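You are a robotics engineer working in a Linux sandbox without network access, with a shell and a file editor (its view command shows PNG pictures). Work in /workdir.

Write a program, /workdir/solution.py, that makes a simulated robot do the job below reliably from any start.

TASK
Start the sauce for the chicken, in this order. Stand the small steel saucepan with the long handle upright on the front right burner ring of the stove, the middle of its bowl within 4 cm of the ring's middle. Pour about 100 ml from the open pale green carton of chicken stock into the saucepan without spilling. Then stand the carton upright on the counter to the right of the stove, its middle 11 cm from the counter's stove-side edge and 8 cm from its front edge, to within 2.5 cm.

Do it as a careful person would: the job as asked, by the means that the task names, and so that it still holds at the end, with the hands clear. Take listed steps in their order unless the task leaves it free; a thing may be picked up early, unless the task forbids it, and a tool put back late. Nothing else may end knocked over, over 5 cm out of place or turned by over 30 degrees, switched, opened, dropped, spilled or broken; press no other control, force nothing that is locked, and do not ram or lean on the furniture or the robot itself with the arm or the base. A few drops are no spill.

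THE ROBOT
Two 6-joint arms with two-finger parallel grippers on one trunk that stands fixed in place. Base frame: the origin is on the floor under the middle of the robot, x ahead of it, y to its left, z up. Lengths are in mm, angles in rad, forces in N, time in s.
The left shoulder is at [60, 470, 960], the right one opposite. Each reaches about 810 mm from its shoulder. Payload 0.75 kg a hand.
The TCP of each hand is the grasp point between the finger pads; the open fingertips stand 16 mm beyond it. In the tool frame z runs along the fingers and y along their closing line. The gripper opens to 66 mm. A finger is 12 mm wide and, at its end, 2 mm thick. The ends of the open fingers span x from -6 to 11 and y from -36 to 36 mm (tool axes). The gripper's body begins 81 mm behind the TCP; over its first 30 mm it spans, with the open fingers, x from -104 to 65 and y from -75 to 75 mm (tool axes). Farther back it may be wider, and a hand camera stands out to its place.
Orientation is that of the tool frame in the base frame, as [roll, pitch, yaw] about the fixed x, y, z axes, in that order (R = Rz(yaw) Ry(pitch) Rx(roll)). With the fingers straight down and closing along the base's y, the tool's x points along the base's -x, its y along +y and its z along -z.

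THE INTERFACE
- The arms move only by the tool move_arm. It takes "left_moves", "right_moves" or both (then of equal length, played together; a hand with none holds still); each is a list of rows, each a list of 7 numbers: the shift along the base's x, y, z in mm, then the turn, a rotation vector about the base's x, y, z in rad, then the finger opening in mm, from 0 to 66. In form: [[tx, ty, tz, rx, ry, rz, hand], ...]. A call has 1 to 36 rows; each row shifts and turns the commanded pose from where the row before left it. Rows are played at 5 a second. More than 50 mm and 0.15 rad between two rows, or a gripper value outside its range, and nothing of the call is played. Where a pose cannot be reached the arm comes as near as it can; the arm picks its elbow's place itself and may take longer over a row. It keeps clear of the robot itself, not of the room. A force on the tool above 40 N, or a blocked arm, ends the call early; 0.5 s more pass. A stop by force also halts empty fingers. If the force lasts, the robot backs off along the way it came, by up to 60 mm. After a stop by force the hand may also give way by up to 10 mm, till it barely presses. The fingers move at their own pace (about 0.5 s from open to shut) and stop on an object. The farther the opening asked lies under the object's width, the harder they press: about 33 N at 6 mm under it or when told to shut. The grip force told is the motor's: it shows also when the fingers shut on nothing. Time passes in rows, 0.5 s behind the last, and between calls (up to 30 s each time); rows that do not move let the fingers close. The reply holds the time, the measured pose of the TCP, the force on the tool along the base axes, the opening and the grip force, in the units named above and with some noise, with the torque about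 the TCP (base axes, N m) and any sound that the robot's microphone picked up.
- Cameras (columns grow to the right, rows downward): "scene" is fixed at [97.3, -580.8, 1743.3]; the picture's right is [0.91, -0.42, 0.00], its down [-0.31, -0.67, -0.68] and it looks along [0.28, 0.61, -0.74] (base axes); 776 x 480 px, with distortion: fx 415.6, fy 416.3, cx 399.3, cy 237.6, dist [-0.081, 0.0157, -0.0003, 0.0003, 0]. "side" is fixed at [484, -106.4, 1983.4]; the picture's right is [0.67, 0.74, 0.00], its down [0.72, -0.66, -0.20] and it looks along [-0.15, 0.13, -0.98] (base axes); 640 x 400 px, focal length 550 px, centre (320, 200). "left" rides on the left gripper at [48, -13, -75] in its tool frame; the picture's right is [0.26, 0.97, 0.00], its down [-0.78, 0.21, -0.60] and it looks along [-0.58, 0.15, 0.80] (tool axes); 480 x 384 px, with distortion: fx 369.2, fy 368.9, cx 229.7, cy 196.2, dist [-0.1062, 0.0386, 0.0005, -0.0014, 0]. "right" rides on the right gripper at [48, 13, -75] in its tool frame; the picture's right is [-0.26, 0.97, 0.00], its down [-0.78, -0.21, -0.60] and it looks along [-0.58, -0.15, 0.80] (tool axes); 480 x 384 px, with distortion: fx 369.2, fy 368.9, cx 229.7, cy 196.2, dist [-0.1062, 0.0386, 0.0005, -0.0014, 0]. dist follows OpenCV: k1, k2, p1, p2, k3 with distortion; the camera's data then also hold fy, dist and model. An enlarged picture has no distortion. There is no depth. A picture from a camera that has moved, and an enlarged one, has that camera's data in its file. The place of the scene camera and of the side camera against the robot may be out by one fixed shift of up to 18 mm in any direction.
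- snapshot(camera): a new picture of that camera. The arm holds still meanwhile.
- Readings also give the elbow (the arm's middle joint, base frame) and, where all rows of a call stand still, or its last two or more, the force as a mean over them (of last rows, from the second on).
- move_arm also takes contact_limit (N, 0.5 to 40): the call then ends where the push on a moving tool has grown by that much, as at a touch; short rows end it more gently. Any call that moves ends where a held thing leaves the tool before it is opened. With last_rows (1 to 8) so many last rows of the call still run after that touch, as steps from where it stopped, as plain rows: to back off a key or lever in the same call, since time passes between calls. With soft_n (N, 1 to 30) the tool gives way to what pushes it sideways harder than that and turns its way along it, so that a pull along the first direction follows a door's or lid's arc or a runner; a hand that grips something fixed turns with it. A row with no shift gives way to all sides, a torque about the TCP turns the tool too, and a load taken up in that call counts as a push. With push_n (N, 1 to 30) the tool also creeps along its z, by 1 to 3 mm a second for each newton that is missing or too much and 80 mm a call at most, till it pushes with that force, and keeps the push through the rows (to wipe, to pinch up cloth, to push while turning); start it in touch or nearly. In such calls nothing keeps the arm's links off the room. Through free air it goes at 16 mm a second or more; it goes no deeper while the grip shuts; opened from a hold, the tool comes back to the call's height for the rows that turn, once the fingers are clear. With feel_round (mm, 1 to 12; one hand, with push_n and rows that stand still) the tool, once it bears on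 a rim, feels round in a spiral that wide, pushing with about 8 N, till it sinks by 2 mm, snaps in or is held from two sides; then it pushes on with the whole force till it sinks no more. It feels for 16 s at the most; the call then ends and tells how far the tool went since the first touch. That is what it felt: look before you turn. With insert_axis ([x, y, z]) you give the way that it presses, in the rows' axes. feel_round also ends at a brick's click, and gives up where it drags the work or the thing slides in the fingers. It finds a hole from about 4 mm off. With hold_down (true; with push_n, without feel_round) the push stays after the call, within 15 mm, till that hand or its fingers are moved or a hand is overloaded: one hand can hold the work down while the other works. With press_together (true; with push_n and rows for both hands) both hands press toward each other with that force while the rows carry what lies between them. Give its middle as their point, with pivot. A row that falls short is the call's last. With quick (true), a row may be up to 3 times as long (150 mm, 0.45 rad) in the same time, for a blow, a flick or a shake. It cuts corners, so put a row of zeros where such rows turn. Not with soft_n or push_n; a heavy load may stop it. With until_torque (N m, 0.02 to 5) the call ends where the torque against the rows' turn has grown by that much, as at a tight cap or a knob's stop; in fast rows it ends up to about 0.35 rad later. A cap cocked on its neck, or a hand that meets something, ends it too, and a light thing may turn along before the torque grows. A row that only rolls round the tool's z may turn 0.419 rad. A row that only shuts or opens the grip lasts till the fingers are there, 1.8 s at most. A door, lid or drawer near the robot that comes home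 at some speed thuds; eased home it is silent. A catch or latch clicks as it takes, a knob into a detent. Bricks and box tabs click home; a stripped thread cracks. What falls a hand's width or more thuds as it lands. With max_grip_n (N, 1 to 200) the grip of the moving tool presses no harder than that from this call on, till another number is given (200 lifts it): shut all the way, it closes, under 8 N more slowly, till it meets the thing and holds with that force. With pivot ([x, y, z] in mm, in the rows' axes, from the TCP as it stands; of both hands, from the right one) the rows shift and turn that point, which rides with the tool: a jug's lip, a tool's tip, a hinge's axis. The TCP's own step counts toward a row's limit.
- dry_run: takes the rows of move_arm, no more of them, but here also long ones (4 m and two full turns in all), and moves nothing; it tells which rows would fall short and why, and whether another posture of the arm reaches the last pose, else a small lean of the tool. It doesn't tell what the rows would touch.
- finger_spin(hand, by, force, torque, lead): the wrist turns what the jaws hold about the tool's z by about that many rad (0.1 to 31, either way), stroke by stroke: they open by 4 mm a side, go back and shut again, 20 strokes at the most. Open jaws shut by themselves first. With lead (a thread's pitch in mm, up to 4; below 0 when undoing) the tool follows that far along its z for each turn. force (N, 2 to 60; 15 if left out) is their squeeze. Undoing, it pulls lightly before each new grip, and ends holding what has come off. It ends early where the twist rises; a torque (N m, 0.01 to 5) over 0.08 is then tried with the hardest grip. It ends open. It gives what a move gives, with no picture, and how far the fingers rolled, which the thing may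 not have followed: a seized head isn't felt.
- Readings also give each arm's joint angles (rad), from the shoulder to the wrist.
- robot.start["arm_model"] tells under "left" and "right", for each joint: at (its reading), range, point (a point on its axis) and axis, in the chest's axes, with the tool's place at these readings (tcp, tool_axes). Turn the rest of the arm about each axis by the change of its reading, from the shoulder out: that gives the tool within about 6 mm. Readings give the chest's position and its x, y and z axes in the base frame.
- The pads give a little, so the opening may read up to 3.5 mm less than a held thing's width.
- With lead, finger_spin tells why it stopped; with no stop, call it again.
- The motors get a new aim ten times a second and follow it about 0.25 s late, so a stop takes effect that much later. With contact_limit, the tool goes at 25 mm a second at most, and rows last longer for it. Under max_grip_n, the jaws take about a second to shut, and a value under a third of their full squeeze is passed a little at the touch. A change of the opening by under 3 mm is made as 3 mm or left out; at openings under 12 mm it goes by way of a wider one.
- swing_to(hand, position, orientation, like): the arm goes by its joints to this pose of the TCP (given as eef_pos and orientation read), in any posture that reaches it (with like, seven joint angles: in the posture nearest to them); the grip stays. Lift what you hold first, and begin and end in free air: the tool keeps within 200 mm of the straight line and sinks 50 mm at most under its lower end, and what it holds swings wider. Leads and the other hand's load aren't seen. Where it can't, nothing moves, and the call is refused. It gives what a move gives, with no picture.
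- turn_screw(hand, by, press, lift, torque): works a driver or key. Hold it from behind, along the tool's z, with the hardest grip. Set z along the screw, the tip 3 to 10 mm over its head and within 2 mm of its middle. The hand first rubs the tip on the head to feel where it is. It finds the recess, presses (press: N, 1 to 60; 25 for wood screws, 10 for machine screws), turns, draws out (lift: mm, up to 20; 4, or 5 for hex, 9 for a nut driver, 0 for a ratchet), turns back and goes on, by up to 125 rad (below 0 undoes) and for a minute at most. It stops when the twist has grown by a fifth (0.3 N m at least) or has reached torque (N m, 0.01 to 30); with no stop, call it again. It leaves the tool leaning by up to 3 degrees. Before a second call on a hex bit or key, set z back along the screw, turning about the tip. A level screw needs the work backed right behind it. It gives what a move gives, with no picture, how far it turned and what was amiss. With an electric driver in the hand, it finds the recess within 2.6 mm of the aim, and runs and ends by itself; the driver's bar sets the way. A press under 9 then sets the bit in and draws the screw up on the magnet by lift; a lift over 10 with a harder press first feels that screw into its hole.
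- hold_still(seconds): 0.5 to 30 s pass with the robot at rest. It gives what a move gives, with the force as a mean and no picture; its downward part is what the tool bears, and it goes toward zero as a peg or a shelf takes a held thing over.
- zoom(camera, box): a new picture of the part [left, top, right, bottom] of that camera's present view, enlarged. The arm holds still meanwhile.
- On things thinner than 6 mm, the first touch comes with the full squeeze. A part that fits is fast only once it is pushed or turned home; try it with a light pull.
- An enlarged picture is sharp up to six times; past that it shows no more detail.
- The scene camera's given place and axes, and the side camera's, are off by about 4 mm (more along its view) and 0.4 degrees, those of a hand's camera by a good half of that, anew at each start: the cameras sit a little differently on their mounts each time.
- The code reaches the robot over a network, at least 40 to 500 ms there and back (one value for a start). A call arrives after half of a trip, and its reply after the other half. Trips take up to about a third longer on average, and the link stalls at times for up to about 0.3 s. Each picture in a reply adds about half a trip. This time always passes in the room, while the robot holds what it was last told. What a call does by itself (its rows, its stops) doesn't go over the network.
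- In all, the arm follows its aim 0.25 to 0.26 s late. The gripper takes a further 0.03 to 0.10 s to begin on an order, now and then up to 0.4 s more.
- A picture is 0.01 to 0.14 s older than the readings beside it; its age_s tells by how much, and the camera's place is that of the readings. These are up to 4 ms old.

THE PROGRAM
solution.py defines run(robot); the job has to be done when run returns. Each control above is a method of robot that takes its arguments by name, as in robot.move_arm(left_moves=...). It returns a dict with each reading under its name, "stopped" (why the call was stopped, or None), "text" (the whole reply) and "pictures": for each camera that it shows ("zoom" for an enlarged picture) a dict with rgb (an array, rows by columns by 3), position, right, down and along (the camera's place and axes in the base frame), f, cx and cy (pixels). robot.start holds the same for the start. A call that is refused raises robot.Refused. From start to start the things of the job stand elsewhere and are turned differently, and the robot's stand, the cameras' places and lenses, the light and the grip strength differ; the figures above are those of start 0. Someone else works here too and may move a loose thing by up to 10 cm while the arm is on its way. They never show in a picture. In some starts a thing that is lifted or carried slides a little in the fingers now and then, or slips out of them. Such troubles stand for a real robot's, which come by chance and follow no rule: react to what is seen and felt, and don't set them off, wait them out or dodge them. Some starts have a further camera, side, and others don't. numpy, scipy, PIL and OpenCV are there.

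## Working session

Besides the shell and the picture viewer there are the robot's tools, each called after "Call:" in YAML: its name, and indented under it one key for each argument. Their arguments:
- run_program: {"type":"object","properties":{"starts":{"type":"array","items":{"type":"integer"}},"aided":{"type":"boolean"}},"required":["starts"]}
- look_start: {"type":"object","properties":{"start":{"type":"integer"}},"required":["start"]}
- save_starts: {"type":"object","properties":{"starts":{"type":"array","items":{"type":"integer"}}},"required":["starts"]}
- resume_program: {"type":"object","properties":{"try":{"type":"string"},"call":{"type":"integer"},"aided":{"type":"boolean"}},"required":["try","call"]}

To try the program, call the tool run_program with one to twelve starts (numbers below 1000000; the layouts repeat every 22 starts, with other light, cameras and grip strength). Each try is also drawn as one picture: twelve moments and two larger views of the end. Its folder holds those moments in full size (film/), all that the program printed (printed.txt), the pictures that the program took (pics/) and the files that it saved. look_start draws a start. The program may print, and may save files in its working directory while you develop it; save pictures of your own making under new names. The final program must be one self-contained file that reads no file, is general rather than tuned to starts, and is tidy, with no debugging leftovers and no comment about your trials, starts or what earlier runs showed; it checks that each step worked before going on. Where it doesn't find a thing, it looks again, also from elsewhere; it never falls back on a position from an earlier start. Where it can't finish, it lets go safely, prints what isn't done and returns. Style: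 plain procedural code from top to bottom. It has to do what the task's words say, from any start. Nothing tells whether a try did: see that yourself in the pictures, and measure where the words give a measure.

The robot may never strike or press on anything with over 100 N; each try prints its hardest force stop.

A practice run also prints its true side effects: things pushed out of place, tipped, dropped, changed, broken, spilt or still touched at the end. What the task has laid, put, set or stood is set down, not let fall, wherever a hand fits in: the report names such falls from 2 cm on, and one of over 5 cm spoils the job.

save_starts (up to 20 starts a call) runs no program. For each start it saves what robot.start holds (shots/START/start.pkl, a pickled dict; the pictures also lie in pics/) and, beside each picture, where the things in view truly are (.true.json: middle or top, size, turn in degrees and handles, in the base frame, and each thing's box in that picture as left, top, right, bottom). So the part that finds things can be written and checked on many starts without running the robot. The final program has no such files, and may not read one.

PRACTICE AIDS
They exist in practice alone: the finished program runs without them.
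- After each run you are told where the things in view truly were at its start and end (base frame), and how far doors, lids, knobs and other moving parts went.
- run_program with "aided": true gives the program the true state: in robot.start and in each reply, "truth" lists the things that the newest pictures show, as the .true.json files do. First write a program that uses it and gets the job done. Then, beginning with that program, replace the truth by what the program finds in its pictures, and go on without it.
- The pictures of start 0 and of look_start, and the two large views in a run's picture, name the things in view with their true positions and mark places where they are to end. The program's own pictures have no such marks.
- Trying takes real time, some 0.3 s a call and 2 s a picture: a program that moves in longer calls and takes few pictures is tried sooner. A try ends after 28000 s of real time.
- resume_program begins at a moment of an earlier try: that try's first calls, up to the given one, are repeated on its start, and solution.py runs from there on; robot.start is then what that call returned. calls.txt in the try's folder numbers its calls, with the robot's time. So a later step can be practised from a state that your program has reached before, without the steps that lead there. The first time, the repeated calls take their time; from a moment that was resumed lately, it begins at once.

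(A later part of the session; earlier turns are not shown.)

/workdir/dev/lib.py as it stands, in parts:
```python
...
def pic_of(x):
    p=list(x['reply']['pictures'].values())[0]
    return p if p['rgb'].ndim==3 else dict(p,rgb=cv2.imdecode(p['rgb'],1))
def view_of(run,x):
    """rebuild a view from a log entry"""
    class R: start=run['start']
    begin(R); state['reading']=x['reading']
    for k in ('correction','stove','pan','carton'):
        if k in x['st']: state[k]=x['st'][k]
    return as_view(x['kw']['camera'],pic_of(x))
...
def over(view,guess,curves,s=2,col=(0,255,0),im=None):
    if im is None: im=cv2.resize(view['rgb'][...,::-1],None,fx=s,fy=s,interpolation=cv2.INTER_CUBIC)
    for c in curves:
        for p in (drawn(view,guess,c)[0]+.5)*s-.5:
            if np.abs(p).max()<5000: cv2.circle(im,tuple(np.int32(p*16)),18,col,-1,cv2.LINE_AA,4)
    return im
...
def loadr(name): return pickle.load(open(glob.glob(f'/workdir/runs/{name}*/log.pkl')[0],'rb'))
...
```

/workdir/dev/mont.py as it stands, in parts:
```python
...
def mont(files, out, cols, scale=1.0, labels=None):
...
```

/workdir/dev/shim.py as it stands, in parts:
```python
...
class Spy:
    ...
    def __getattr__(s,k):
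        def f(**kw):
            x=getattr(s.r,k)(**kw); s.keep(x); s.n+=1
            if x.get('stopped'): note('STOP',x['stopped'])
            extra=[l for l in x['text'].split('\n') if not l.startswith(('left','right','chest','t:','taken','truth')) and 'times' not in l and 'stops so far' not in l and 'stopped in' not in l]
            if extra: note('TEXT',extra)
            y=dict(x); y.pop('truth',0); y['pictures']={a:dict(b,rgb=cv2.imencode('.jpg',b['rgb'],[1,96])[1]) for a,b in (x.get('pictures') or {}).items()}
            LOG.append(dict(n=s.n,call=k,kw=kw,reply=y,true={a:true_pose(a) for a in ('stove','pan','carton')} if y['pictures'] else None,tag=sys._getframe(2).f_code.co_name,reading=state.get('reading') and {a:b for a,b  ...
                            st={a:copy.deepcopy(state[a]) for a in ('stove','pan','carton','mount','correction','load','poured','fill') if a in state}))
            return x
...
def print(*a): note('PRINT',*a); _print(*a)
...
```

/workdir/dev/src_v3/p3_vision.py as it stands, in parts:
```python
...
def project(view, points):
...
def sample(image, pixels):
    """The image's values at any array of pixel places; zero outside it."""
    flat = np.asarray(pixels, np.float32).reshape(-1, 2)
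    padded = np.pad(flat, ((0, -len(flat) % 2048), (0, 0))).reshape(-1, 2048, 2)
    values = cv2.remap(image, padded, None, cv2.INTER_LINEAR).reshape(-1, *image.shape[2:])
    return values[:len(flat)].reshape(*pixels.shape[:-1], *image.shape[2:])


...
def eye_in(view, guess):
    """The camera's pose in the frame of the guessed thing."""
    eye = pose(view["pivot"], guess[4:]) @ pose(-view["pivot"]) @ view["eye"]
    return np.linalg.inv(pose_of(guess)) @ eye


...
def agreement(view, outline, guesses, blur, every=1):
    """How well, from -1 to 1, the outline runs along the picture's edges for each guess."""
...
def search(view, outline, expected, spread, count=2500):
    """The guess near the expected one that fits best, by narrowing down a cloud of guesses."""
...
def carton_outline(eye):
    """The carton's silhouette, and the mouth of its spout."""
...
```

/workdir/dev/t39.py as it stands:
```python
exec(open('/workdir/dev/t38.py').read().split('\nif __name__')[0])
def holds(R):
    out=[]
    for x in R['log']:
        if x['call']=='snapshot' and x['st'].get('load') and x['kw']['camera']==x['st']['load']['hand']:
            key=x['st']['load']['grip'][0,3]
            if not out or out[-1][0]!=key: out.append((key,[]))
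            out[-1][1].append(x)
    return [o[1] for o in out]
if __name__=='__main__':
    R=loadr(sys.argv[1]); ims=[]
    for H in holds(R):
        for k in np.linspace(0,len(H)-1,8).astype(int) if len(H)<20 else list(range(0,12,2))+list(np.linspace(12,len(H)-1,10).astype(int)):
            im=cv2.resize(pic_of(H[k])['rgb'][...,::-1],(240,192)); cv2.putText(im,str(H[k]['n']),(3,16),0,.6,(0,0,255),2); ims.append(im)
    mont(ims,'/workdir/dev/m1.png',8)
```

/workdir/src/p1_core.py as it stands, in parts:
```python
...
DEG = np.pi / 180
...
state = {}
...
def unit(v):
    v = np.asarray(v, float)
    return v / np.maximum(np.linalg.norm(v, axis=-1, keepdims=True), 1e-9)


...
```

```bash
cd /workdir; for s in 57 62; do cat runs/018_start$s/notes.txt | head -150; done
```

```text
0    calibrate_right_camera right finger at [ 0.2 -0.9  0.9] -0.0 [-0.2 -0.   0.1] sh 0.68
5    fit_stove scene ring err [ 8.4 -2.9 -4. ] -0.0 [0.  0.2 0.1] sh 0.62 mark 2.05
8    take_bearings right ring err [-6.5  8.6 -3.1] -0.0 [2.4 0.4 1.1] sh 0.83
12    take_bearings right ring err [ 1.  -1.6  4.8] -0.0 [ 1.3  1.6 -0.6] sh 0.61
14 STOVE [557.2 -46.5] [560. -50.]
16    fit_pan scene pan err [ -4.9 -11.7   5.3] 0.2 [-0.1  0.   0. ] sh 0.83 mark 1.38
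16 FOUND pan [-36.7 240.1] -91 true [-35.5 248. ]
18    fit_carton scene carton err [-2.3  7.4 -1.3] -0.8 [-0. -0.  0.] sh 0.90 mark 1.46
18 FOUND carton [ -47.7 -227.9] 89 true [ -48. -231.]
18 TAKE pan right cost 2.1 [-0.8  0.3 -0.5] [125.    0.  177.6] [-0.8  0.3 -0.5] to yaw -170
25    line_up right pan err [-4.2 -8.4 -1.5] 0.2 [ 1.9  0.5 -0. ] sh 0.57
30    line_up right pan err [-8.6 -6.1 -1.7] 0.2 [ 2.2  0.7 -0.1] sh 0.75
33    line_up right pan err [-9.  -5.1 -2. ] 0.2 [ 2.1  0.9 -0.1] sh 0.83
42   held [124.4  -1.9  81.1] 14.6 bias [-5.  -0.7]
66   down from [ 0.1  0.9 28.8] to [ 0.7 -6.5  1. ] tilt 1.1
72    fit_pan scene pan err [-7.8 -4.   6.3] -0.5 [-0.1  0.   0. ] sh 0.76 mark 1.17
73    fit_pan scene pan err [-7.7 -4.1  6.3] -0.6 [-0.1  0.  -0. ] sh 0.75 mark 1.15
74    fit_pan scene pan err [-24.5 255.5   2.7] -68.9 [-0.1  0.   0. ] sh 0.55 mark 0.68
75    fit_pan scene pan err [-8.4 -5.4  7.1] -0.5 [-0.1  0.   0. ] sh 0.75 mark 1.17
76    fit_pan scene pan err [186.  358.9   0.1] 4.6 [ 0. -0.  0.] sh 0.39 mark 0.57
76 FOUND pan [-1.  -7.7] -171 true [ 3.  -5.9]
78    fit_carton scene carton err [-2.3  7.4 -1.2] -0.8 [-0. -0.  0.] sh 0.90 mark 1.47
78 FOUND carton [ -47.7 -227.9] 89 true [ -48. -231.]
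78 TAKE carton right cost 4.2 [ 0.2  0.  -1. ] [-40.  30. 217.] [ 0.2  0.  -1. ] to yaw -0
82    line_up right carton err [ 0.5  0.1 -1.8] 0.6 [ 1.9 -0.6 -0.1] sh 0.97
85    line_up right carton err [-0.4 -0.5 -1.1] 0.3 [ 2.  -0.4 -0.1] sh 0.84
90    line_up right carton err [-0.3 -0.4 -0.9] 0.2 [ 2.1 -0.3 -0.1] sh 0.97
96   held [  8.8   2.5 137.2] 56.8 bias [ 2.2 -7.1]
101 STOP stopped in row 3 (right hand): the force on the tool passed its limit at 40 N (the readings are from after the stop); the commanded pose is now the measured one
106 STOP stopped in row 3 (right hand): the force on the tool passed its limit at 40 N (the readings are from after the stop); the commanded pose is now the measured one
111 STOP stopped in row 3 (right hand): the force on the tool passed its limit at 40 N (the readings are from after the stop); the commanded pose is now the measured one
116 STOP stopped in row 2 (right hand): the force on the tool passed its limit at 40 N (the readings are from after the stop); the commanded pose is now the measured one
121 STOP stopped in row 2 (right hand): the force on the tool passed its limit at 40 N (the readings are from after the stop); the commanded pose is now the measured one
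129   down from [ -95.2 -262.3   36.4] to [ -90.7 -260.1   35.2] tilt 3.7
136    fit_pan scene pan err [-7.8 -4.2  6.4] -0.6 [-0.1  0.   0. ] sh 0.71 mark 1.11
137    fit_pan scene pan err [-7.9 -4.4  6.6] -0.6 [-0.1  0.   0. ] sh 0.68 mark 1.08
138    fit_pan scene pan err [-24.5 255.5   2.7] -68.9 [-0.1  0.   0. ] sh 0.55 mark 0.68
139    fit_pan scene pan err [-8.4 -5.6  7.2] -0.5 [-0.1  0.   0. ] sh 0.73 mark 1.15
140    fit_pan scene pan err [27.1 19.2 -2.2] 3.0 [0. 0. 0.] sh 0.31 mark 0.63
140 FOUND pan [-1.  -7.8] -172 true [ 3.  -5.9]
142    fit_carton scene carton err [-1.7  7.8 -1.6] 0.1 [ 0. -0. -0.] sh 0.91 mark 1.48
142 FOUND carton [ -96.1 -258.6] 0 true [ -97. -262.]
144 TAKE carton right cost 2.7 [ 1.   0.  -0.3] [-40.  30. 217.] [ 0.6  0.  -0.8] to yaw 12
148    line_up right carton err [ 4.8 -2.1  1.3] 1.2 [ 1.6  1.1 -0.1] sh 0.96
153    line_up right carton err [ 2.4 -0.2  1.1] 1.0 [ 2.1  0.6 -0.1] sh 0.96
158    line_up right carton err [ 2.6 -0.1  1.4] 1.0 [ 2.1  0.6 -0.1] sh 0.95
172   held [-13.5  -0.  100.7] 56.8 bias [ 4.5 -7. ]
187    pour left rim err [12.  -2.8  3.1] -0.5 [-2.1 -3.5 -0.6] sh 0.51
188    watch_pan left rim err [12.4 -2.2  3.9] -0.5 [-2.  -3.7 -0.6] sh 0.47
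201    t275 tilt 43.75 cap 784 cov 0.00 lvl 12.2 0.01 rim 0.47 prev 0 lip [-17.  -51.5 203.1]
213    t290 tilt 55.78 cap 758 cov 0.00 lvl 11.8 0.01 rim 0.47 prev 0 lip [-19.  -36.7 191.8]
217    watch_pan left rim err [13.  -2.6  3.6] -0.5 [-2.  -3.9 -0.6] sh 0.44
239    watch_pan left rim err [12.9 -2.4  3.6] -0.5 [-2.1 -3.9 -0.6] sh 0.45
239 AUDIT the pan is not where it was
253 PRINT Trouble: the pan is not where it was.
265   down from [ -96.3 -258.1   27.3] to [ -88.9 -253.5   15.1] tilt 2.3
275    fit_pan scene pan err [-7.8 -4.2  6.4] -0.5 [-0.1  0.   0. ] sh 0.71 mark 1.11
276    fit_pan scene pan err [-7.9 -4.5  6.6] -0.5 [-0.1  0.   0. ] sh 0.70 mark 1.09
277    fit_pan scene pan err [-24.5 255.5   2.7] -68.9 [-0.1  0.   0. ] sh 0.55 mark 0.68
278    fit_pan scene pan err [-8.4 -5.5  7.2] -0.5 [-0.1  0.   0. ] sh 0.74 mark 1.15
279    fit_pan scene pan err [186.2 358.8   0.1] 4.7 [0. 0. 0.] sh 0.38 mark 0.55
279 FOUND pan [-1.  -7.8] -172 true [ 3.  -5.9]
281    fit_carton scene carton err [-2.4  7.6 -1. ] -0.5 [-0. -0.  0.] sh 0.93 mark 1.50
281 FOUND carton [ -92.8 -262.5] -2 true [ -93. -266.]
283 TAKE carton right cost 2.8 [ 1.   0.  -0.3] [-40. -30. 217.] [ 0.6  0.  -0.8] to yaw 12
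290    line_up right carton err [ 2.1 -0.5  1.4] 0.1 [ 2.1  0.5 -0. ] sh 0.98
295    line_up right carton err [2.2 0.1 1.3] 0.3 [ 2.1  0.5 -0. ] sh 1.00
309   held [-13.9   0.4 101. ] 56.6 bias [ 4.7 -7. ]
324    pour left rim err [11.8 -3.1  2.9] -0.5 [-2.1 -3.4 -0.6] sh 0.48
325    watch_pan left rim err [12.4 -2.3  3.8] -0.5 [-2.  -3.7 -0.6] sh 0.45
330    watch_pan left rim err [12.3 -2.3  4. ] -0.5 [-2.1 -3.8 -0.6] sh 0.45
330 AUDIT the pan is not where it was
344 PRINT Trouble: the pan is not where it was.
355   down from [ -93.5 -262.7   27.1] to [ -85.9 -257.7    3.7] tilt 1.8
365    fit_pan scene pan err [-7.8 -4.2  6.4] -0.5 [-0.1  0.   0. ] sh 0.71 mark 1.11
366    fit_pan scene pan err [-8.  -4.5  6.6] -0.5 [-0.1  0.   0. ] sh 0.69 mark 1.08
367    fit_pan scene pan err [-24.5 255.5   2.7] -68.9 [-0.1  0.   0. ] sh 0.54 mark 0.67
368    fit_pan scene pan err [-8.5 -5.6  7.2] -0.5 [-0.1  0.   0. ] sh 0.73 mark 1.14
369    fit_pan scene pan err [186.  358.8   0.1] 4.6 [0. 0. 0.] sh 0.37 mark 0.55
369 FOUND pan [-1.  -7.8] -172 true [ 3.  -5.9]
371    fit_carton scene carton err [-1.8  7.4 -1.5] -0.4 [ 0. -0.  0.] sh 0.89 mark 1.46
371 FOUND carton [ -89.2 -265.9] -2 true [ -90. -269.]
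373 TAKE carton right cost 2.8 [ 1.   0.  -0.3] [-40.  30. 217.] [ 0.6  0.  -0.8] to yaw 12
377    line_up right carton err [ 3.7 -1.8  2.4] 0.0 [ 1.6  0.8 -0. ] sh 0.95
381    line_up right carton err [ 2.5 -0.6  1.3] 0.2 [ 2.   0.5 -0.1] sh 1.00
395   held [-13.    0.6 102.2] 56.6 bias [ 4.5 -7.2]
410    pour left rim err [12.7 -2.1  2.9] -0.5 [-2.  -3.7 -0.6] sh 0.52
411    watch_pan left rim err [13.  -2.1  3.1] -0.5 [-1.9 -3.8 -0.6] sh 0.47
424    t550 tilt 44.03 cap 783 cov 0.00 lvl 16.4 0.01 rim 0.49 prev 0 lip [-16.2 -50.5 203.3]
512    t653 tilt 89.46 cap 307 cov 0.01 lvl 24.4 0.03 rim 0.50 prev 0 lip [-20.1 -30.1 158.4]
516    watch_pan left rim err [13.  -2.3  4.7] -0.5 [-2.1 -4.1 -0.6] sh 0.45
544    watch_pan left rim err [13.  -2.4  4.5] -0.5 [-2.1 -4.  -0.6] sh 0.41
544 AUDIT the pan is not where it was
561 PRINT Trouble: the pan is not where it was.
566 STOP stopped in row 1 (right hand): the force on the tool passed its limit at 40 N (the readings are from after the stop); the commanded pose is now the measured one
567   down from [ -86.3 -263.9   33. ] to [ -80.1 -262.4   33.4] tilt 2.9
577    fit_pan scene pan err [-7.7 -4.   6.3] -0.5 [-0.1  0.   0. ] sh 0.71 mark 1.11
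578    fit_pan scene pan err [-7.9 -4.3  6.5] -0.5 [-0.1  0.   0. ] sh 0.68 mark 1.07
579    fit_pan scene pan err [-24.5 255.5   2.7] -68.9 [-0.1  0.   0. ] sh 0.55 mark 0.68
580    fit_pan scene pan err [-8.5 -5.6  7.2] -0.6 [-0.1  0.   0. ] sh 0.71 mark 1.11
581    fit_pan scene pan err [27.1 19.1 -2.1] 3.0 [0. 0. 0.] sh 0.30 mark 0.63
581 FOUND pan [-1.  -7.8] -172 true [ 3.  -5.9]
583    fit_carton scene carton err [-2.   8.9 -2.5] -0.3 [ 0. -0.  0.] sh 0.84 mark 1.39
583 FOUND carton [ -93.5 -269. ] -2 true [ -94. -273.]
585 TAKE carton right cost 2.8 [ 1.   0.  -0.3] [-40.  30. 217.] [ 0.6  0.  -0.8] to yaw 12
588    line_up right carton err [ 4.  -1.1  2. ] 0.3 [ 1.7  1.  -0.1] sh 0.97
593    line_up right carton err [ 2.5 -0.1  1.4] 0.3 [ 2.3  0.6 -0.1] sh 0.97
596    line_up right carton err [2.6 0.3 1.5] 0.3 [ 2.2  0.5 -0.1] sh 0.99
609   held [-13.1   0.5 100.6] 56.6 bias [ 4.8 -7.2]
624    pour left rim err [10.3 -8.4 -2.8] -0.6 [-3.5 -1.2 -0.5] sh 0.46
625    watch_pan left rim err [10.5 -8.3 -2.6] -0.6 [-3.4 -1.2 -0.5] sh 0.47
638    t803 tilt 44.14 cap 783 cov 0.00 lvl 11.0 0.01 rim 0.46 prev 0 lip [-16.3 -50.5 202.3]
642    watch_pan left rim err [10.3 -8.8 -3.1] -0.6 [-3.5 -1.1 -0.5] sh 0.45
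659    watch_pan left rim err [10.6 -8.4 -3.2] -0.6 [-3.4 -1.1 -0.5] sh 0.44
659 AUDIT the pan is not where it was
673 PRINT Trouble: the pan is not where it was.
687   down from [ -93.7 -268.9   27.2] to [ -86.3 -265.6    6.5] tilt 2.3
697    fit_pan scene pan err [-7.7 -3.9  6.2] -0.5 [-0.1  0.   0. ] sh 0.71 mark 1.11
698    fit_pan scene pan err [-7.9 -4.3  6.5] -0.5 [-0.1  0.   0. ] sh 0.68 mark 1.07
699    fit_pan scene pan err [-24.5 255.5   2.7] -68.9 [-0.1  0.   0. ] sh 0.54 mark 0.67
700    fit_pan scene pan err [-8.5 -5.6  7.2] -0.5 [-0.1  0.   0. ] sh 0.71 mark 1.11
701    fit_pan scene pan err [185.9 358.7   0.2] 4.6 [-0. -0.  0.] sh 0.37 mark 0.55
701 FOUND pan [-1.  -7.8] -172 true [ 3.  -5.9]
703    fit_carton scene carton err [-2.1  9.  -2.7] 0.2 [ 0. -0. -0.] sh 0.84 mark 1.40
703 FOUND carton [ -90.6 -274. ] -4 true [ -91. -278.]
705 TAKE carton right cost 2.9 [ 1.   0.  -0.3] [-40.  30. 217.] [ 0.6  0.  -0.8] to yaw 12
709    line_up right carton err [ 3.5 -1.3  2.5] 0.6 [ 1.6  1.  -0. ] sh 0.95
714    line_up right carton err [2.2 0.1 1.3] 0.7 [ 2.1  0.5 -0.1] sh 0.96
719    line_up right carton err [ 2.2 -0.2  1.3] 0.7 [ 2.1  0.5 -0. ] sh 0.93
732   held [-13.6  -0.2  98.9] 56.6 bias [ 4.5 -7.7]
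747    pour left rim err [10.7 -7.9  0.1] -0.5 [-4.  -1.3 -0.5] sh 0.48
748    watch_pan left rim err [10.9 -7.4  0.2] -0.5 [-3.8 -1.4 -0.5] sh 0.44
753 AUDIT level 21.6 0.01 est 0 fill None
767 PRINT Trouble: the pan is not where it was.
781   down from [ -89.9 -274.6   28.1] to [ -80.8 -269.9    5.9] tilt 2.6
791    fit_pan scene pan err [-7.7 -3.8  6.2] -0.5 [-0.1  0.   0. ] sh 0.71 mark 1.11
792    fit_pan scene pan err [-7.9 -4.3  6.5] -0.5 [-0.1  0.   0. ] sh 0.68 mark 1.07
793    fit_pan scene pan err [-24.5 255.5   2.7] -68.9 [-0.1  0.   0. ] sh 0.55 mark 0.68
794    fit_pan scene pan err [-8.5 -5.6  7.3] -0.5 [-0.1  0.   0. ] sh 0.72 mark 1.12
795    fit_pan scene pan err [186.  359.1   0. ] 4.6 [0. 0. 0.] sh 0.38 mark 0.55
795 FOUND pan [-1.  -7.8] -171 true [ 3.  -5.9]
797    fit_carton scene carton err [-1.3  8.9 -2.7] -0.1 [ 0. -0. -0.] sh 0.84 mark 1.41
797 FOUND carton [ -86.8 -279.1] 175 true [ -88. -283.]
799 TAKE carton right cost 3.1 [ 1.   0.  -0.3] [-40. -30. 217.] [ 0.6  0.  -0.8] to yaw 12
806    line_up right carton err [ 2.9 -0.4  1.5] 0.3 [2.1 0.4 0. ] sh 0.98
811    line_up right carton err [ 3.  -0.2  1.4] 0.4 [2.2 0.5 0. ] sh 0.98
825   held [-13.2   0.1 101.8] 56.6 bias [ 4.5 -7.6]
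842    pour left rim err [ 5.2 18.6 17.7] -0.5 [ 4.4  1.1 -0.6] sh 0.59
843    watch_pan left rim err [ 5.6 18.8 17.6] -0.5 [ 4.5  0.9 -0.6] sh 0.52
856    t1069 tilt 44.07 cap 783 cov 0.01 lvl 16.2 0.12 rim 0.54 prev 0 lip [-15.5 -50.4 201.5]
0    calibrate_right_camera right finger at [-0.2 -1.   0.3] -0.0 [-0.2  0.   0. ] sh 0.78
5    fit_stove scene ring err [10.9 -9.7  5.5] 0.0 [-0.3  0.1 -0.2] sh 0.61 mark 2.04
8    take_bearings right ring err [ 7.3 -4.8  0.2] 0.0 [-0.8 -4.9  0.9] sh 0.78
13    take_bearings right ring err [ 9.7 -7.3 -3.5] 0.0 [-2.7 -3.2  2.8] sh 0.71
15 STOVE [568.5 144. ] [560. 150.]
17    fit_pan scene pan err [10.4 -8.5  3. ] 0.4 [-0.1 -0.  -0. ] sh 0.66 mark 1.21
17 FOUND pan [-76.7  99.1] 89 true [-78.5  99. ]
21    fit_carton scene carton err [ 8.1 -2.8 -2.2] 0.2 [0. 0. 0.] sh 0.92 mark 1.50
21 FOUND carton [ -48.3 -229. ] 90 true [ -48. -231.]
21 TAKE pan left cost 0.1 [-0.7  0.  -0.7] [125.    0.  177.6] [-0.7  0.  -0.7] to yaw 110
28    line_up left pan err [-60.6  17.    3.4] 2.2 [-1.7 -0.7  0.1] sh 0.28
28 PRINT Trouble: the pan is not where it was.
32    fit_pan scene pan err [ 8.5 -8.2  3.2] -0.0 [-0.1  0.  -0. ] sh 0.56 mark 1.08
33    fit_pan scene pan err [-75.7 -17.9  -3.4] 5.2 [ 0.1 -0.1 -0.1] sh 0.23 mark 0.37
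34    fit_pan scene pan err [ 17.8 178.1   1.5] -16.5 [-0. -0. -0.] sh 0.52 mark 0.68
35    fit_pan scene pan err [  6.3 -11.1   4.7] -0.0 [-0.1  0.1  0. ] sh 0.61 mark 1.15
36    fit_pan scene pan err [ 86.8 161.3   1.4] -41.9 [-0.1 -0.  -0. ] sh 0.32 mark 0.56
36 FOUND pan [-12.5  92.9] 87 true [-10.4  94.1]
38    fit_carton scene carton err [ 8.1 -2.8 -2.2] 0.2 [0. 0. 0.] sh 0.91 mark 1.50
38 FOUND carton [ -48.3 -229. ] 90 true [ -48. -231.]
38 TAKE pan left cost 0.1 [-0.7  0.  -0.7] [125.    0.  177.6] [-0.7  0.  -0.7] to yaw 110
45    line_up left pan err [-0.2  8.6 -1.1] -1.8 [ 2.  -4.1  0.5] sh 0.64
48    line_up left pan err [-3.1  5.8 -0.4] -1.9 [ 2.2 -4.   0.6] sh 0.59
57   held [125.4  -0.5  74.8] 11.3 bias [-9.5 13. ]
82   down from [-8.2 -9.3 26.3] to [-10.1 -12.1   4.2] tilt 1.3
89    fit_pan scene pan err [ 7.3 -8.2  3.6] -0.1 [-0.1 -0.  -0. ] sh 0.70 mark 1.25
89 FOUND pan [-12.7  -5.3] 112 true [-11.5  -5.9]
91    fit_carton scene carton err [ 8.5 -2.9 -2.2] 0.2 [ 0.  0. -0.] sh 0.94 mark 1.52
91 FOUND carton [ -47.9 -229.1] 90 true [ -48. -231.]
91 TAKE carton right cost 7.6 [ 0.7  0.  -0.7] [ -4.  30. 217.] [ 0.7  0.  -0.7] to yaw 15
95    line_up right carton err [ 3.2 -2.6  1.4] -1.8 [-0.7 -4.4  0.3] sh 0.99
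100    line_up right carton err [ 3.  -2.4  3. ] -1.9 [-0.4 -4.8  0.3] sh 0.98
106   held [ 14.4  -0.3 139.1] 56.6 bias [-5.6  1.7]
139   down from [-100.4 -261.3   30.1] to [ -96.9 -262.7   -3.9] tilt 1.9
146    fit_pan scene pan err [ 7.3 -8.2  3.6] -0.1 [-0.1 -0.  -0. ] sh 0.72 mark 1.27
146 FOUND pan [-12.7  -5.3] 112 true [-11.5  -5.9]
148    fit_carton scene carton err [ 8.  -2.4 -2.4] -1.5 [ 0.  0. -0.] sh 0.79 mark 1.35
148 FOUND carton [-101.3 -256.6] 18 true [-101. -259.]
150 TAKE carton right cost 3.8 [ 1.   0.  -0.3] [-40.  30. 217.] [ 0.6  0.  -0.8] to yaw 24
154    line_up right carton err [ 3.1 -7.1 -3.5] -3.5 [-2.5 -2.4  0.4] sh 0.92
158    line_up right carton err [ 3.6 -4.3 -3. ] -3.7 [-2.6 -2.5  0.4] sh 0.93
161    line_up right carton err [ 3.5 -4.  -2.8] -3.6 [-2.6 -2.5  0.4] sh 0.94
174   held [-13.6  -0.6  95.5] 56.6 bias [-4.7 -0.4]
193    pour left rim err [-5.1  8.  11.6] -0.1 [1.5 0.2 0.2] sh 0.81
194    watch_pan left rim err [-5.1  8.  11.9] -0.1 [1.4 0.2 0.2] sh 0.84
207    t269 tilt 43.79 cap 784 cov 0.00 lvl 5.4 0.22 rim 0.84 prev 0 lip [ -4.1 -53.3 200.9]
303    t377 tilt 91.33 cap 267 cov 0.70 lvl 9.6 0.12 rim 0.91 prev 0 lip [-13.3 -34.3 156.7]
305    t400 tilt 91.37 cap 266 cov 1.00 lvl 5.4 0.54 rim 0.94 prev 0 lip [-13.3 -34.5 158.9]
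309    watch_pan left rim err [-4.8  8.1 12.1] -0.1 [ 1.5 -0.1  0.2] sh 0.93
313    watch_pan left rim err [-4.9  8.2 12.1] -0.1 [ 1.5 -0.1  0.2] sh 0.94
317    watch_pan left rim err [-4.8  8.2 12.1] -0.1 [ 1.5 -0.1  0.2] sh 0.94
347 AUDIT level 12.2 0.19 est 126 fill 316.96081441848315
372   down from [ -80.6 -311.6   29.6] to [ -75.4 -311.4   29.4] tilt 2.0
382    fit_pan scene pan err [ 6.7 -8.1  3.6] -0.0 [-0.1  0.   0. ] sh 0.76 mark 1.33
382 FOUND pan [-13.3  -5.2] 112 true [-11.5  -5.9]
384    fit_carton scene carton err [ 8.6 -1.7 -4. ] 0.1 [ 0.  0. -0.] sh 0.86 mark 1.42
384 FOUND carton [ -82.6 -305.6] 3 true [ -83. -308.]
384 PRINT Done: about 126 ml are in the pan.
```

```bash
cd /workdir; export OMP_NUM_THREADS=1; cat dev/t38.py; cat > dev/t40.py <<'E'
exec(open('/workdir/dev/t39.py').read().split('\nif __name__')[0].replace("split('\\nif __name__')","split('\\nif __name__')"))
ims=[]
for s in (46,48,49,51,55,56,57,60,61,62,63,65):
    R=loadr(f'018_start{s}')
    hs=[H for H in holds(R) if H[0]['st']['load']['name']=='carton'][:2]
    for H in hs:
        for k in (0,-1):
            im=cv2.resize(pic_of(H[k])['rgb'][...,::-1],(240,192)); cv2.putText(im,f"{s}:{H[k]['n']}",(3,16),0,.6,(0,0,255),2); ims.append(im)
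mont(ims,'/workdir/dev/m1.png',8)
E
python3 dev/t40.py
```

```text
exec(open('/workdir/dev/lib.py').read())
def grid(ims,cols=4,out='/workdir/dev/m1.png'):
    ims=[cv2.resize(i,(480,384)) for i in ims]; ims+=[np.zeros_like(ims[0])]*(-len(ims)%cols)
    cv2.imwrite(out,np.vstack([np.hstack(ims[k:k+cols]) for k in range(0,len(ims),cols)]))
if __name__=='__main__':
    ims=[]
    for a in sys.argv[1:]:
        n,ns=a.split(':'); ims+=fitpics(n,list(map(int,ns.split(','))))
    grid(ims)
```

View /workdir/dev/m1.png

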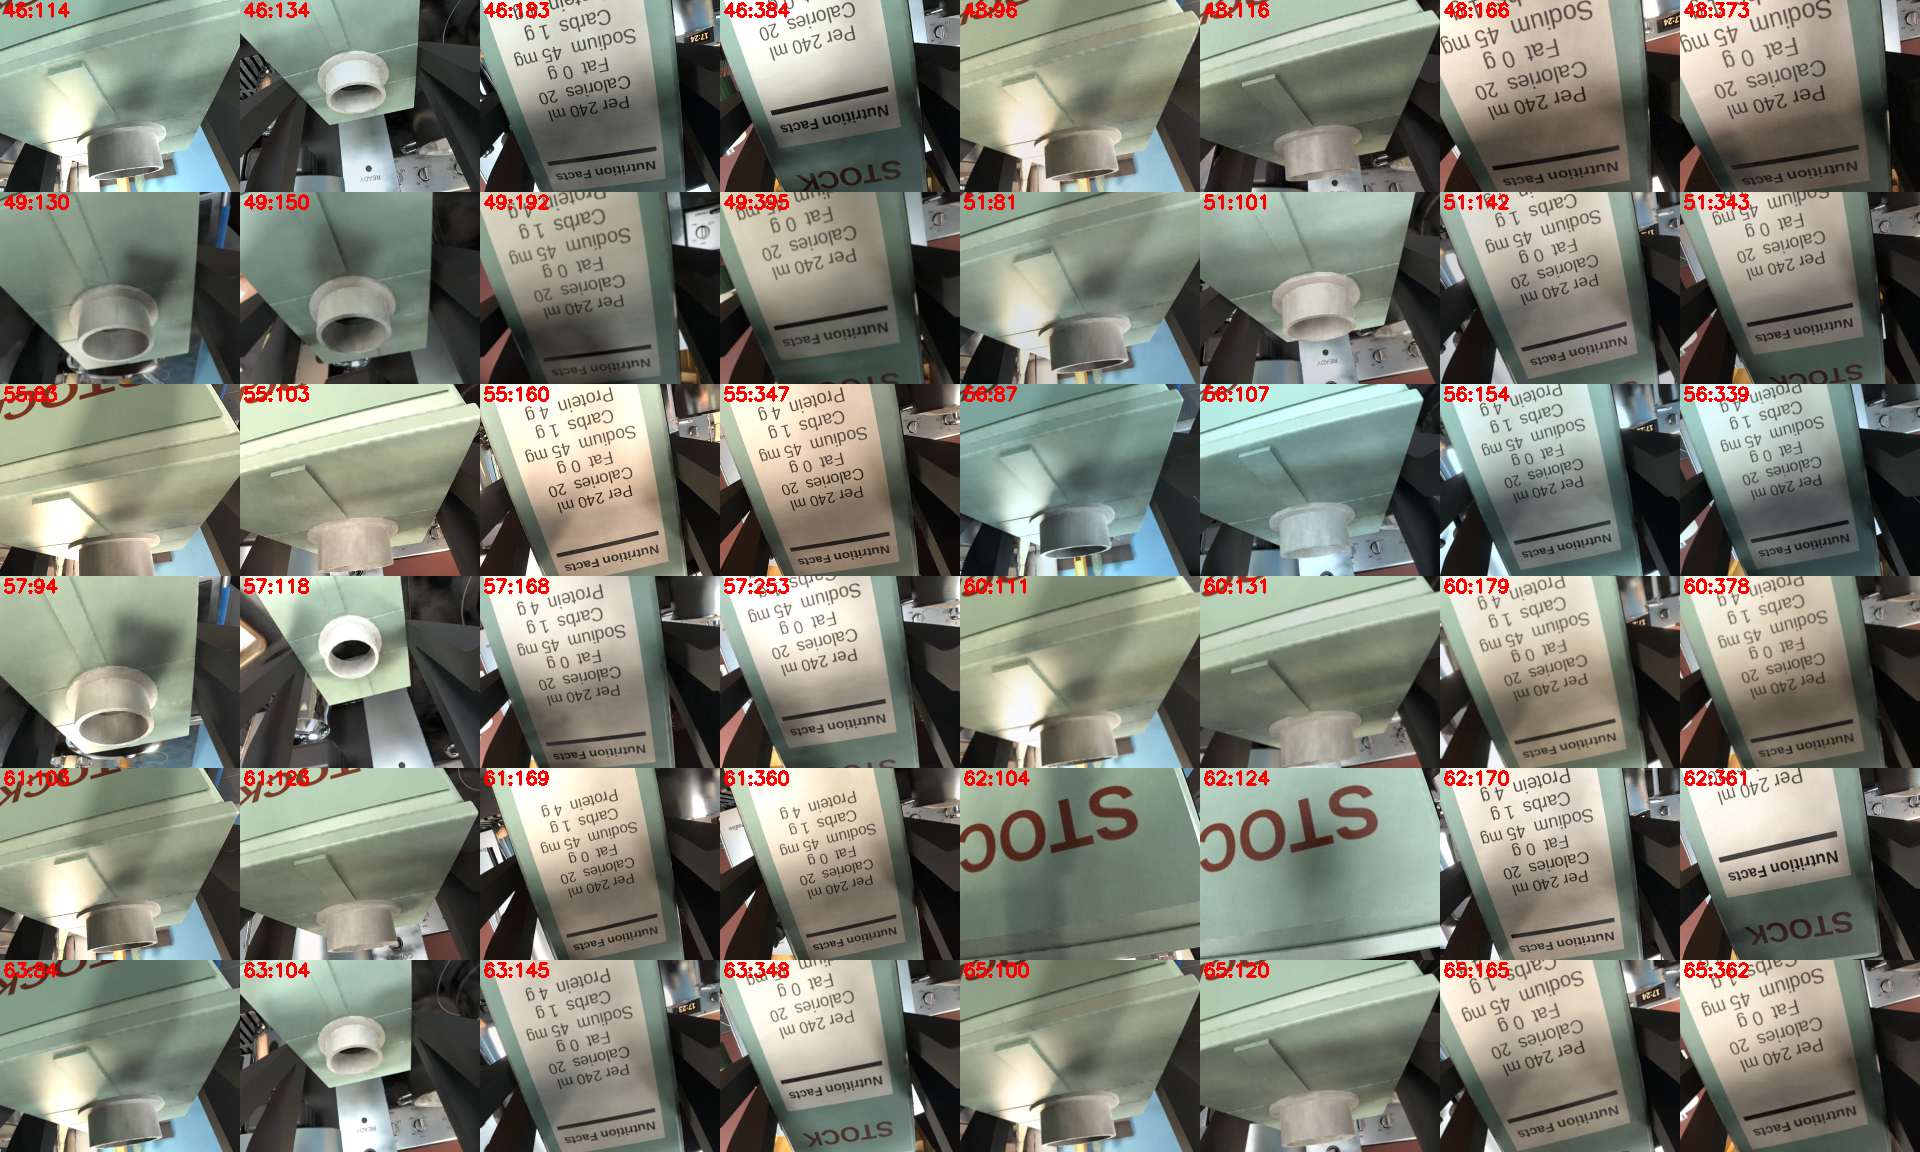

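```bash
cd /workdir; export OMP_NUM_THREADS=1
cat > dev/t41.py <<'E'
exec(open('/workdir/dev/t39.py').read().split('\nif __name__ ==')[0].rsplit("if __name__",1)[0])
def hand_view(R,x,grip):
    v=view_of(R,x)
    v.update(eye=grip@state['mount']['right']@state['correction']['right'],pivot=grip[:3,3])
    return v
def strokes_of(view,n=500):
    """short strokes along the edges of the print on the near face and the top"""
    eye=view['eye'][:3,3]; found=[]
    faces=[((-45,-27,20),Y,Z,108,286,eye[0]<-50),((-43,-27,165),Y,X,108,172,eye[2]>170)]
    for origin,a,b,na,nb,ok in faces:
        if not ok: continue
        i,j=np.meshgrid(np.arange(na),np.arange(nb))
        pts=origin+0.5*(i[...,None]*a+j[...,None]*b); px=project(view,pts)
        tex=cv2.GaussianBlur(np.sqrt(sample(view['image'],px).mean(-1)+10),(0,0),1)
        gx,gy=(cv2.Sobel(tex,-1,*d) for d in((1,0),(0,1)))
        mag=np.hypot(gx,gy)*(cv2.erode(sample(view['free'],px),np.ones((9,9)))>.99)
        if b is X: mag*=np.linalg.norm(pts[...,:2]-unit(-eye[:2])*8,axis=-1)>26
        k=mag>1.2
        t=unit(-gy[k][:,None]*a+gx[k][:,None]*b)
        found+=list(np.stack([pts[k]-.3*t,pts[k]],1))
    return found[::len(found)//n+1]
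if __name__=='__main__':
  ims=[]
  for s in (46,49,51,55,57,62,63,48):
    R=loadr(f'018_start{s}')
    hs=[H for H in holds(R) if H[0]['st']['load']['name']=='carton'][:2]
    for H in hs:
        grip=H[0]['st']['load']['grip']; v0=hand_view(R,H[0],grip); st=strokes_of(v0)
        out=lambda eye: st+carton_outline(eye)
        sp=np.array([5,1.5,14,1e-4,.005,.06,.005])
        for k in (0,-1):
            v=hand_view(R,H[k],grip); t=time.process_time()
            g=search(v,out,np.array([0,0,-8.*(k!=0),0,0,0,0]),sp); a=agreement(v,out,g[None],1)[0]; a0=agreement(v,out,np.zeros((1,7)),1)[0]
            print(s,H[k]['n'],len(st),g[:3],g[4:]/DEG,'%.2f %.2f'%(a,a0),'%.1fs'%(time.process_time()-t))
            im=cv2.resize(over(v,g,out(eye_in(v,g)[:3,3]),s=1),(240,192),interpolation=cv2.INTER_AREA); cv2.putText(im,f"{s}:{H[k]['n']}",(3,16),0,.6,(0,0,255),2); ims.append(im)
  mont(ims,'/workdir/dev/m1.png',8)
E
python3 dev/t41.py; python3 -c "import cv2; print(cv2.__version__, cv2.SIFT_create())"
```

```text
46 114 490 [ 0.29 -0.05 -0.1 ] [-0.08  0.08  0.  ] 0.22 0.22 2.3s
46 134 490 [-9.44 -0.74  8.51] [-0.13 -9.   -0.18] 0.21 -0.04 2.4s
46 183 459 [-0.05 -0.07  0.17] [ 0.33  0.59 -0.09] 0.20 0.19 2.1s
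46 384 459 [  0.95  -0.81 -21.49] [ 0.32 -0.13  0.16] 0.11 0.02 2.1s
49 130 443 [-1.42  0.07  1.  ] [-0.06 -0.78  0.18] 0.33 0.32 1.7s
49 150 443 [-0.07 -0.83 -4.06] [-0.09  1.56  0.24] 0.13 0.07 2.1s
49 192 470 [ 0.36 -0.17  0.37] [0.02 0.48 0.06] 0.25 0.24 1.6s
49 395 470 [  1.5    0.61 -14.05] [0.52 0.87 0.19] 0.16 0.04 1.6s
51 81 378 [10.06 -1.57 11.87] [-0.23 -6.34 -0.04] 0.50 0.15 1.3s
51 101 378 [ 9.41  6.76 19.49] [-0.45 -0.61 -0.02] 0.31 -0.03 1.4s
51 142 491 [-0.2   0.12  0.05] [-0.06  0.13 -0.03] 0.19 0.18 1.6s
51 343 491 [ 1.09 -2.03 -9.38] [-0.21 -2.71 -0.01] 0.10 0.01 1.6s
55 83 440 [-0.25  0.34  0.13] [-0.18 -0.16  0.05] 0.29 0.29 1.5s
55 103 440 [ 7.55  2.44 15.57] [ 0.25 -2.25 -0.14] 0.25 0.01 1.4s
55 160 493 [-0.52  0.06 -0.36] [-0.18 -0.18  0.06] 0.15 0.15 1.5s
55 347 493 [ 2.17 -2.66 -0.71] [-0.34 -1.07 -0.22] 0.12 0.02 1.4s
57 94 470 [ 0.58 -0.25 -0.22] [-0.01  0.31  0.06] 0.34 0.33 1.5s
57 118 470 [  3.79   0.8  -58.89] [-0.07 -2.16 -0.07] 0.15 0.00 1.5s
57 168 463 [-0.19  0.24  0.03] [-0.01  0.63 -0.07] 0.20 0.19 1.3s
57 253 463 [  2.     0.83 -12.04] [ 0.45 -1.92  0.07] 0.13 0.03 1.3s
62 104 362 [ 0.96 -0.22  2.61] [-0.2   2.84  0.14] 0.16 0.15 1.1s
62 124 362 [0.56 0.03 3.92] [-0.22  3.89  0.12] 0.16 0.14 1.2s
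62 170 480 [-0.37  0.14 -0.16] [-0.01  0.03 -0.1 ] 0.19 0.19 1.5s
62 361 480 [ -0.96   0.93 -32.64] [-0.2  -3.77  0.39] 0.07 0.02 1.4s
63 84 442 [ 9.87  1.52 16.7 ] [ 0.07 -4.13 -0.14] 0.41 0.21 1.3s
63 104 442 [ 7.41  3.36 19.98] [ 0.   -1.75  0.62] 0.17 -0.04 1.3s
63 145 463 [0.25 0.06 0.3 ] [ 0.02  0.66 -0.04] 0.21 0.20 1.3s
63 348 463 [  3.29  -2.01 -17.85] [ 0.16 -1.11  0.  ] 0.13 0.04 1.3s
48 96 457 [ 8.7   0.01 12.2 ] [ 0.32 -5.15 -0.27] 0.33 0.23 1.4s
48 116 457 [2.94 2.62 9.86] [ 0.17 -6.4  -0.07] 0.27 0.14 1.3s
48 166 491 [-0.06  0.03  0.01] [ 0.11  0.24 -0.09] 0.24 0.24 1.3s
48 373 491 [-0.07 -0.25 -0.22] [ 0.12  0.48 -0.04] 0.23 0.18 1.4s
4.12.0 < cv2.SIFT 0x7f466cf5cc10>
```

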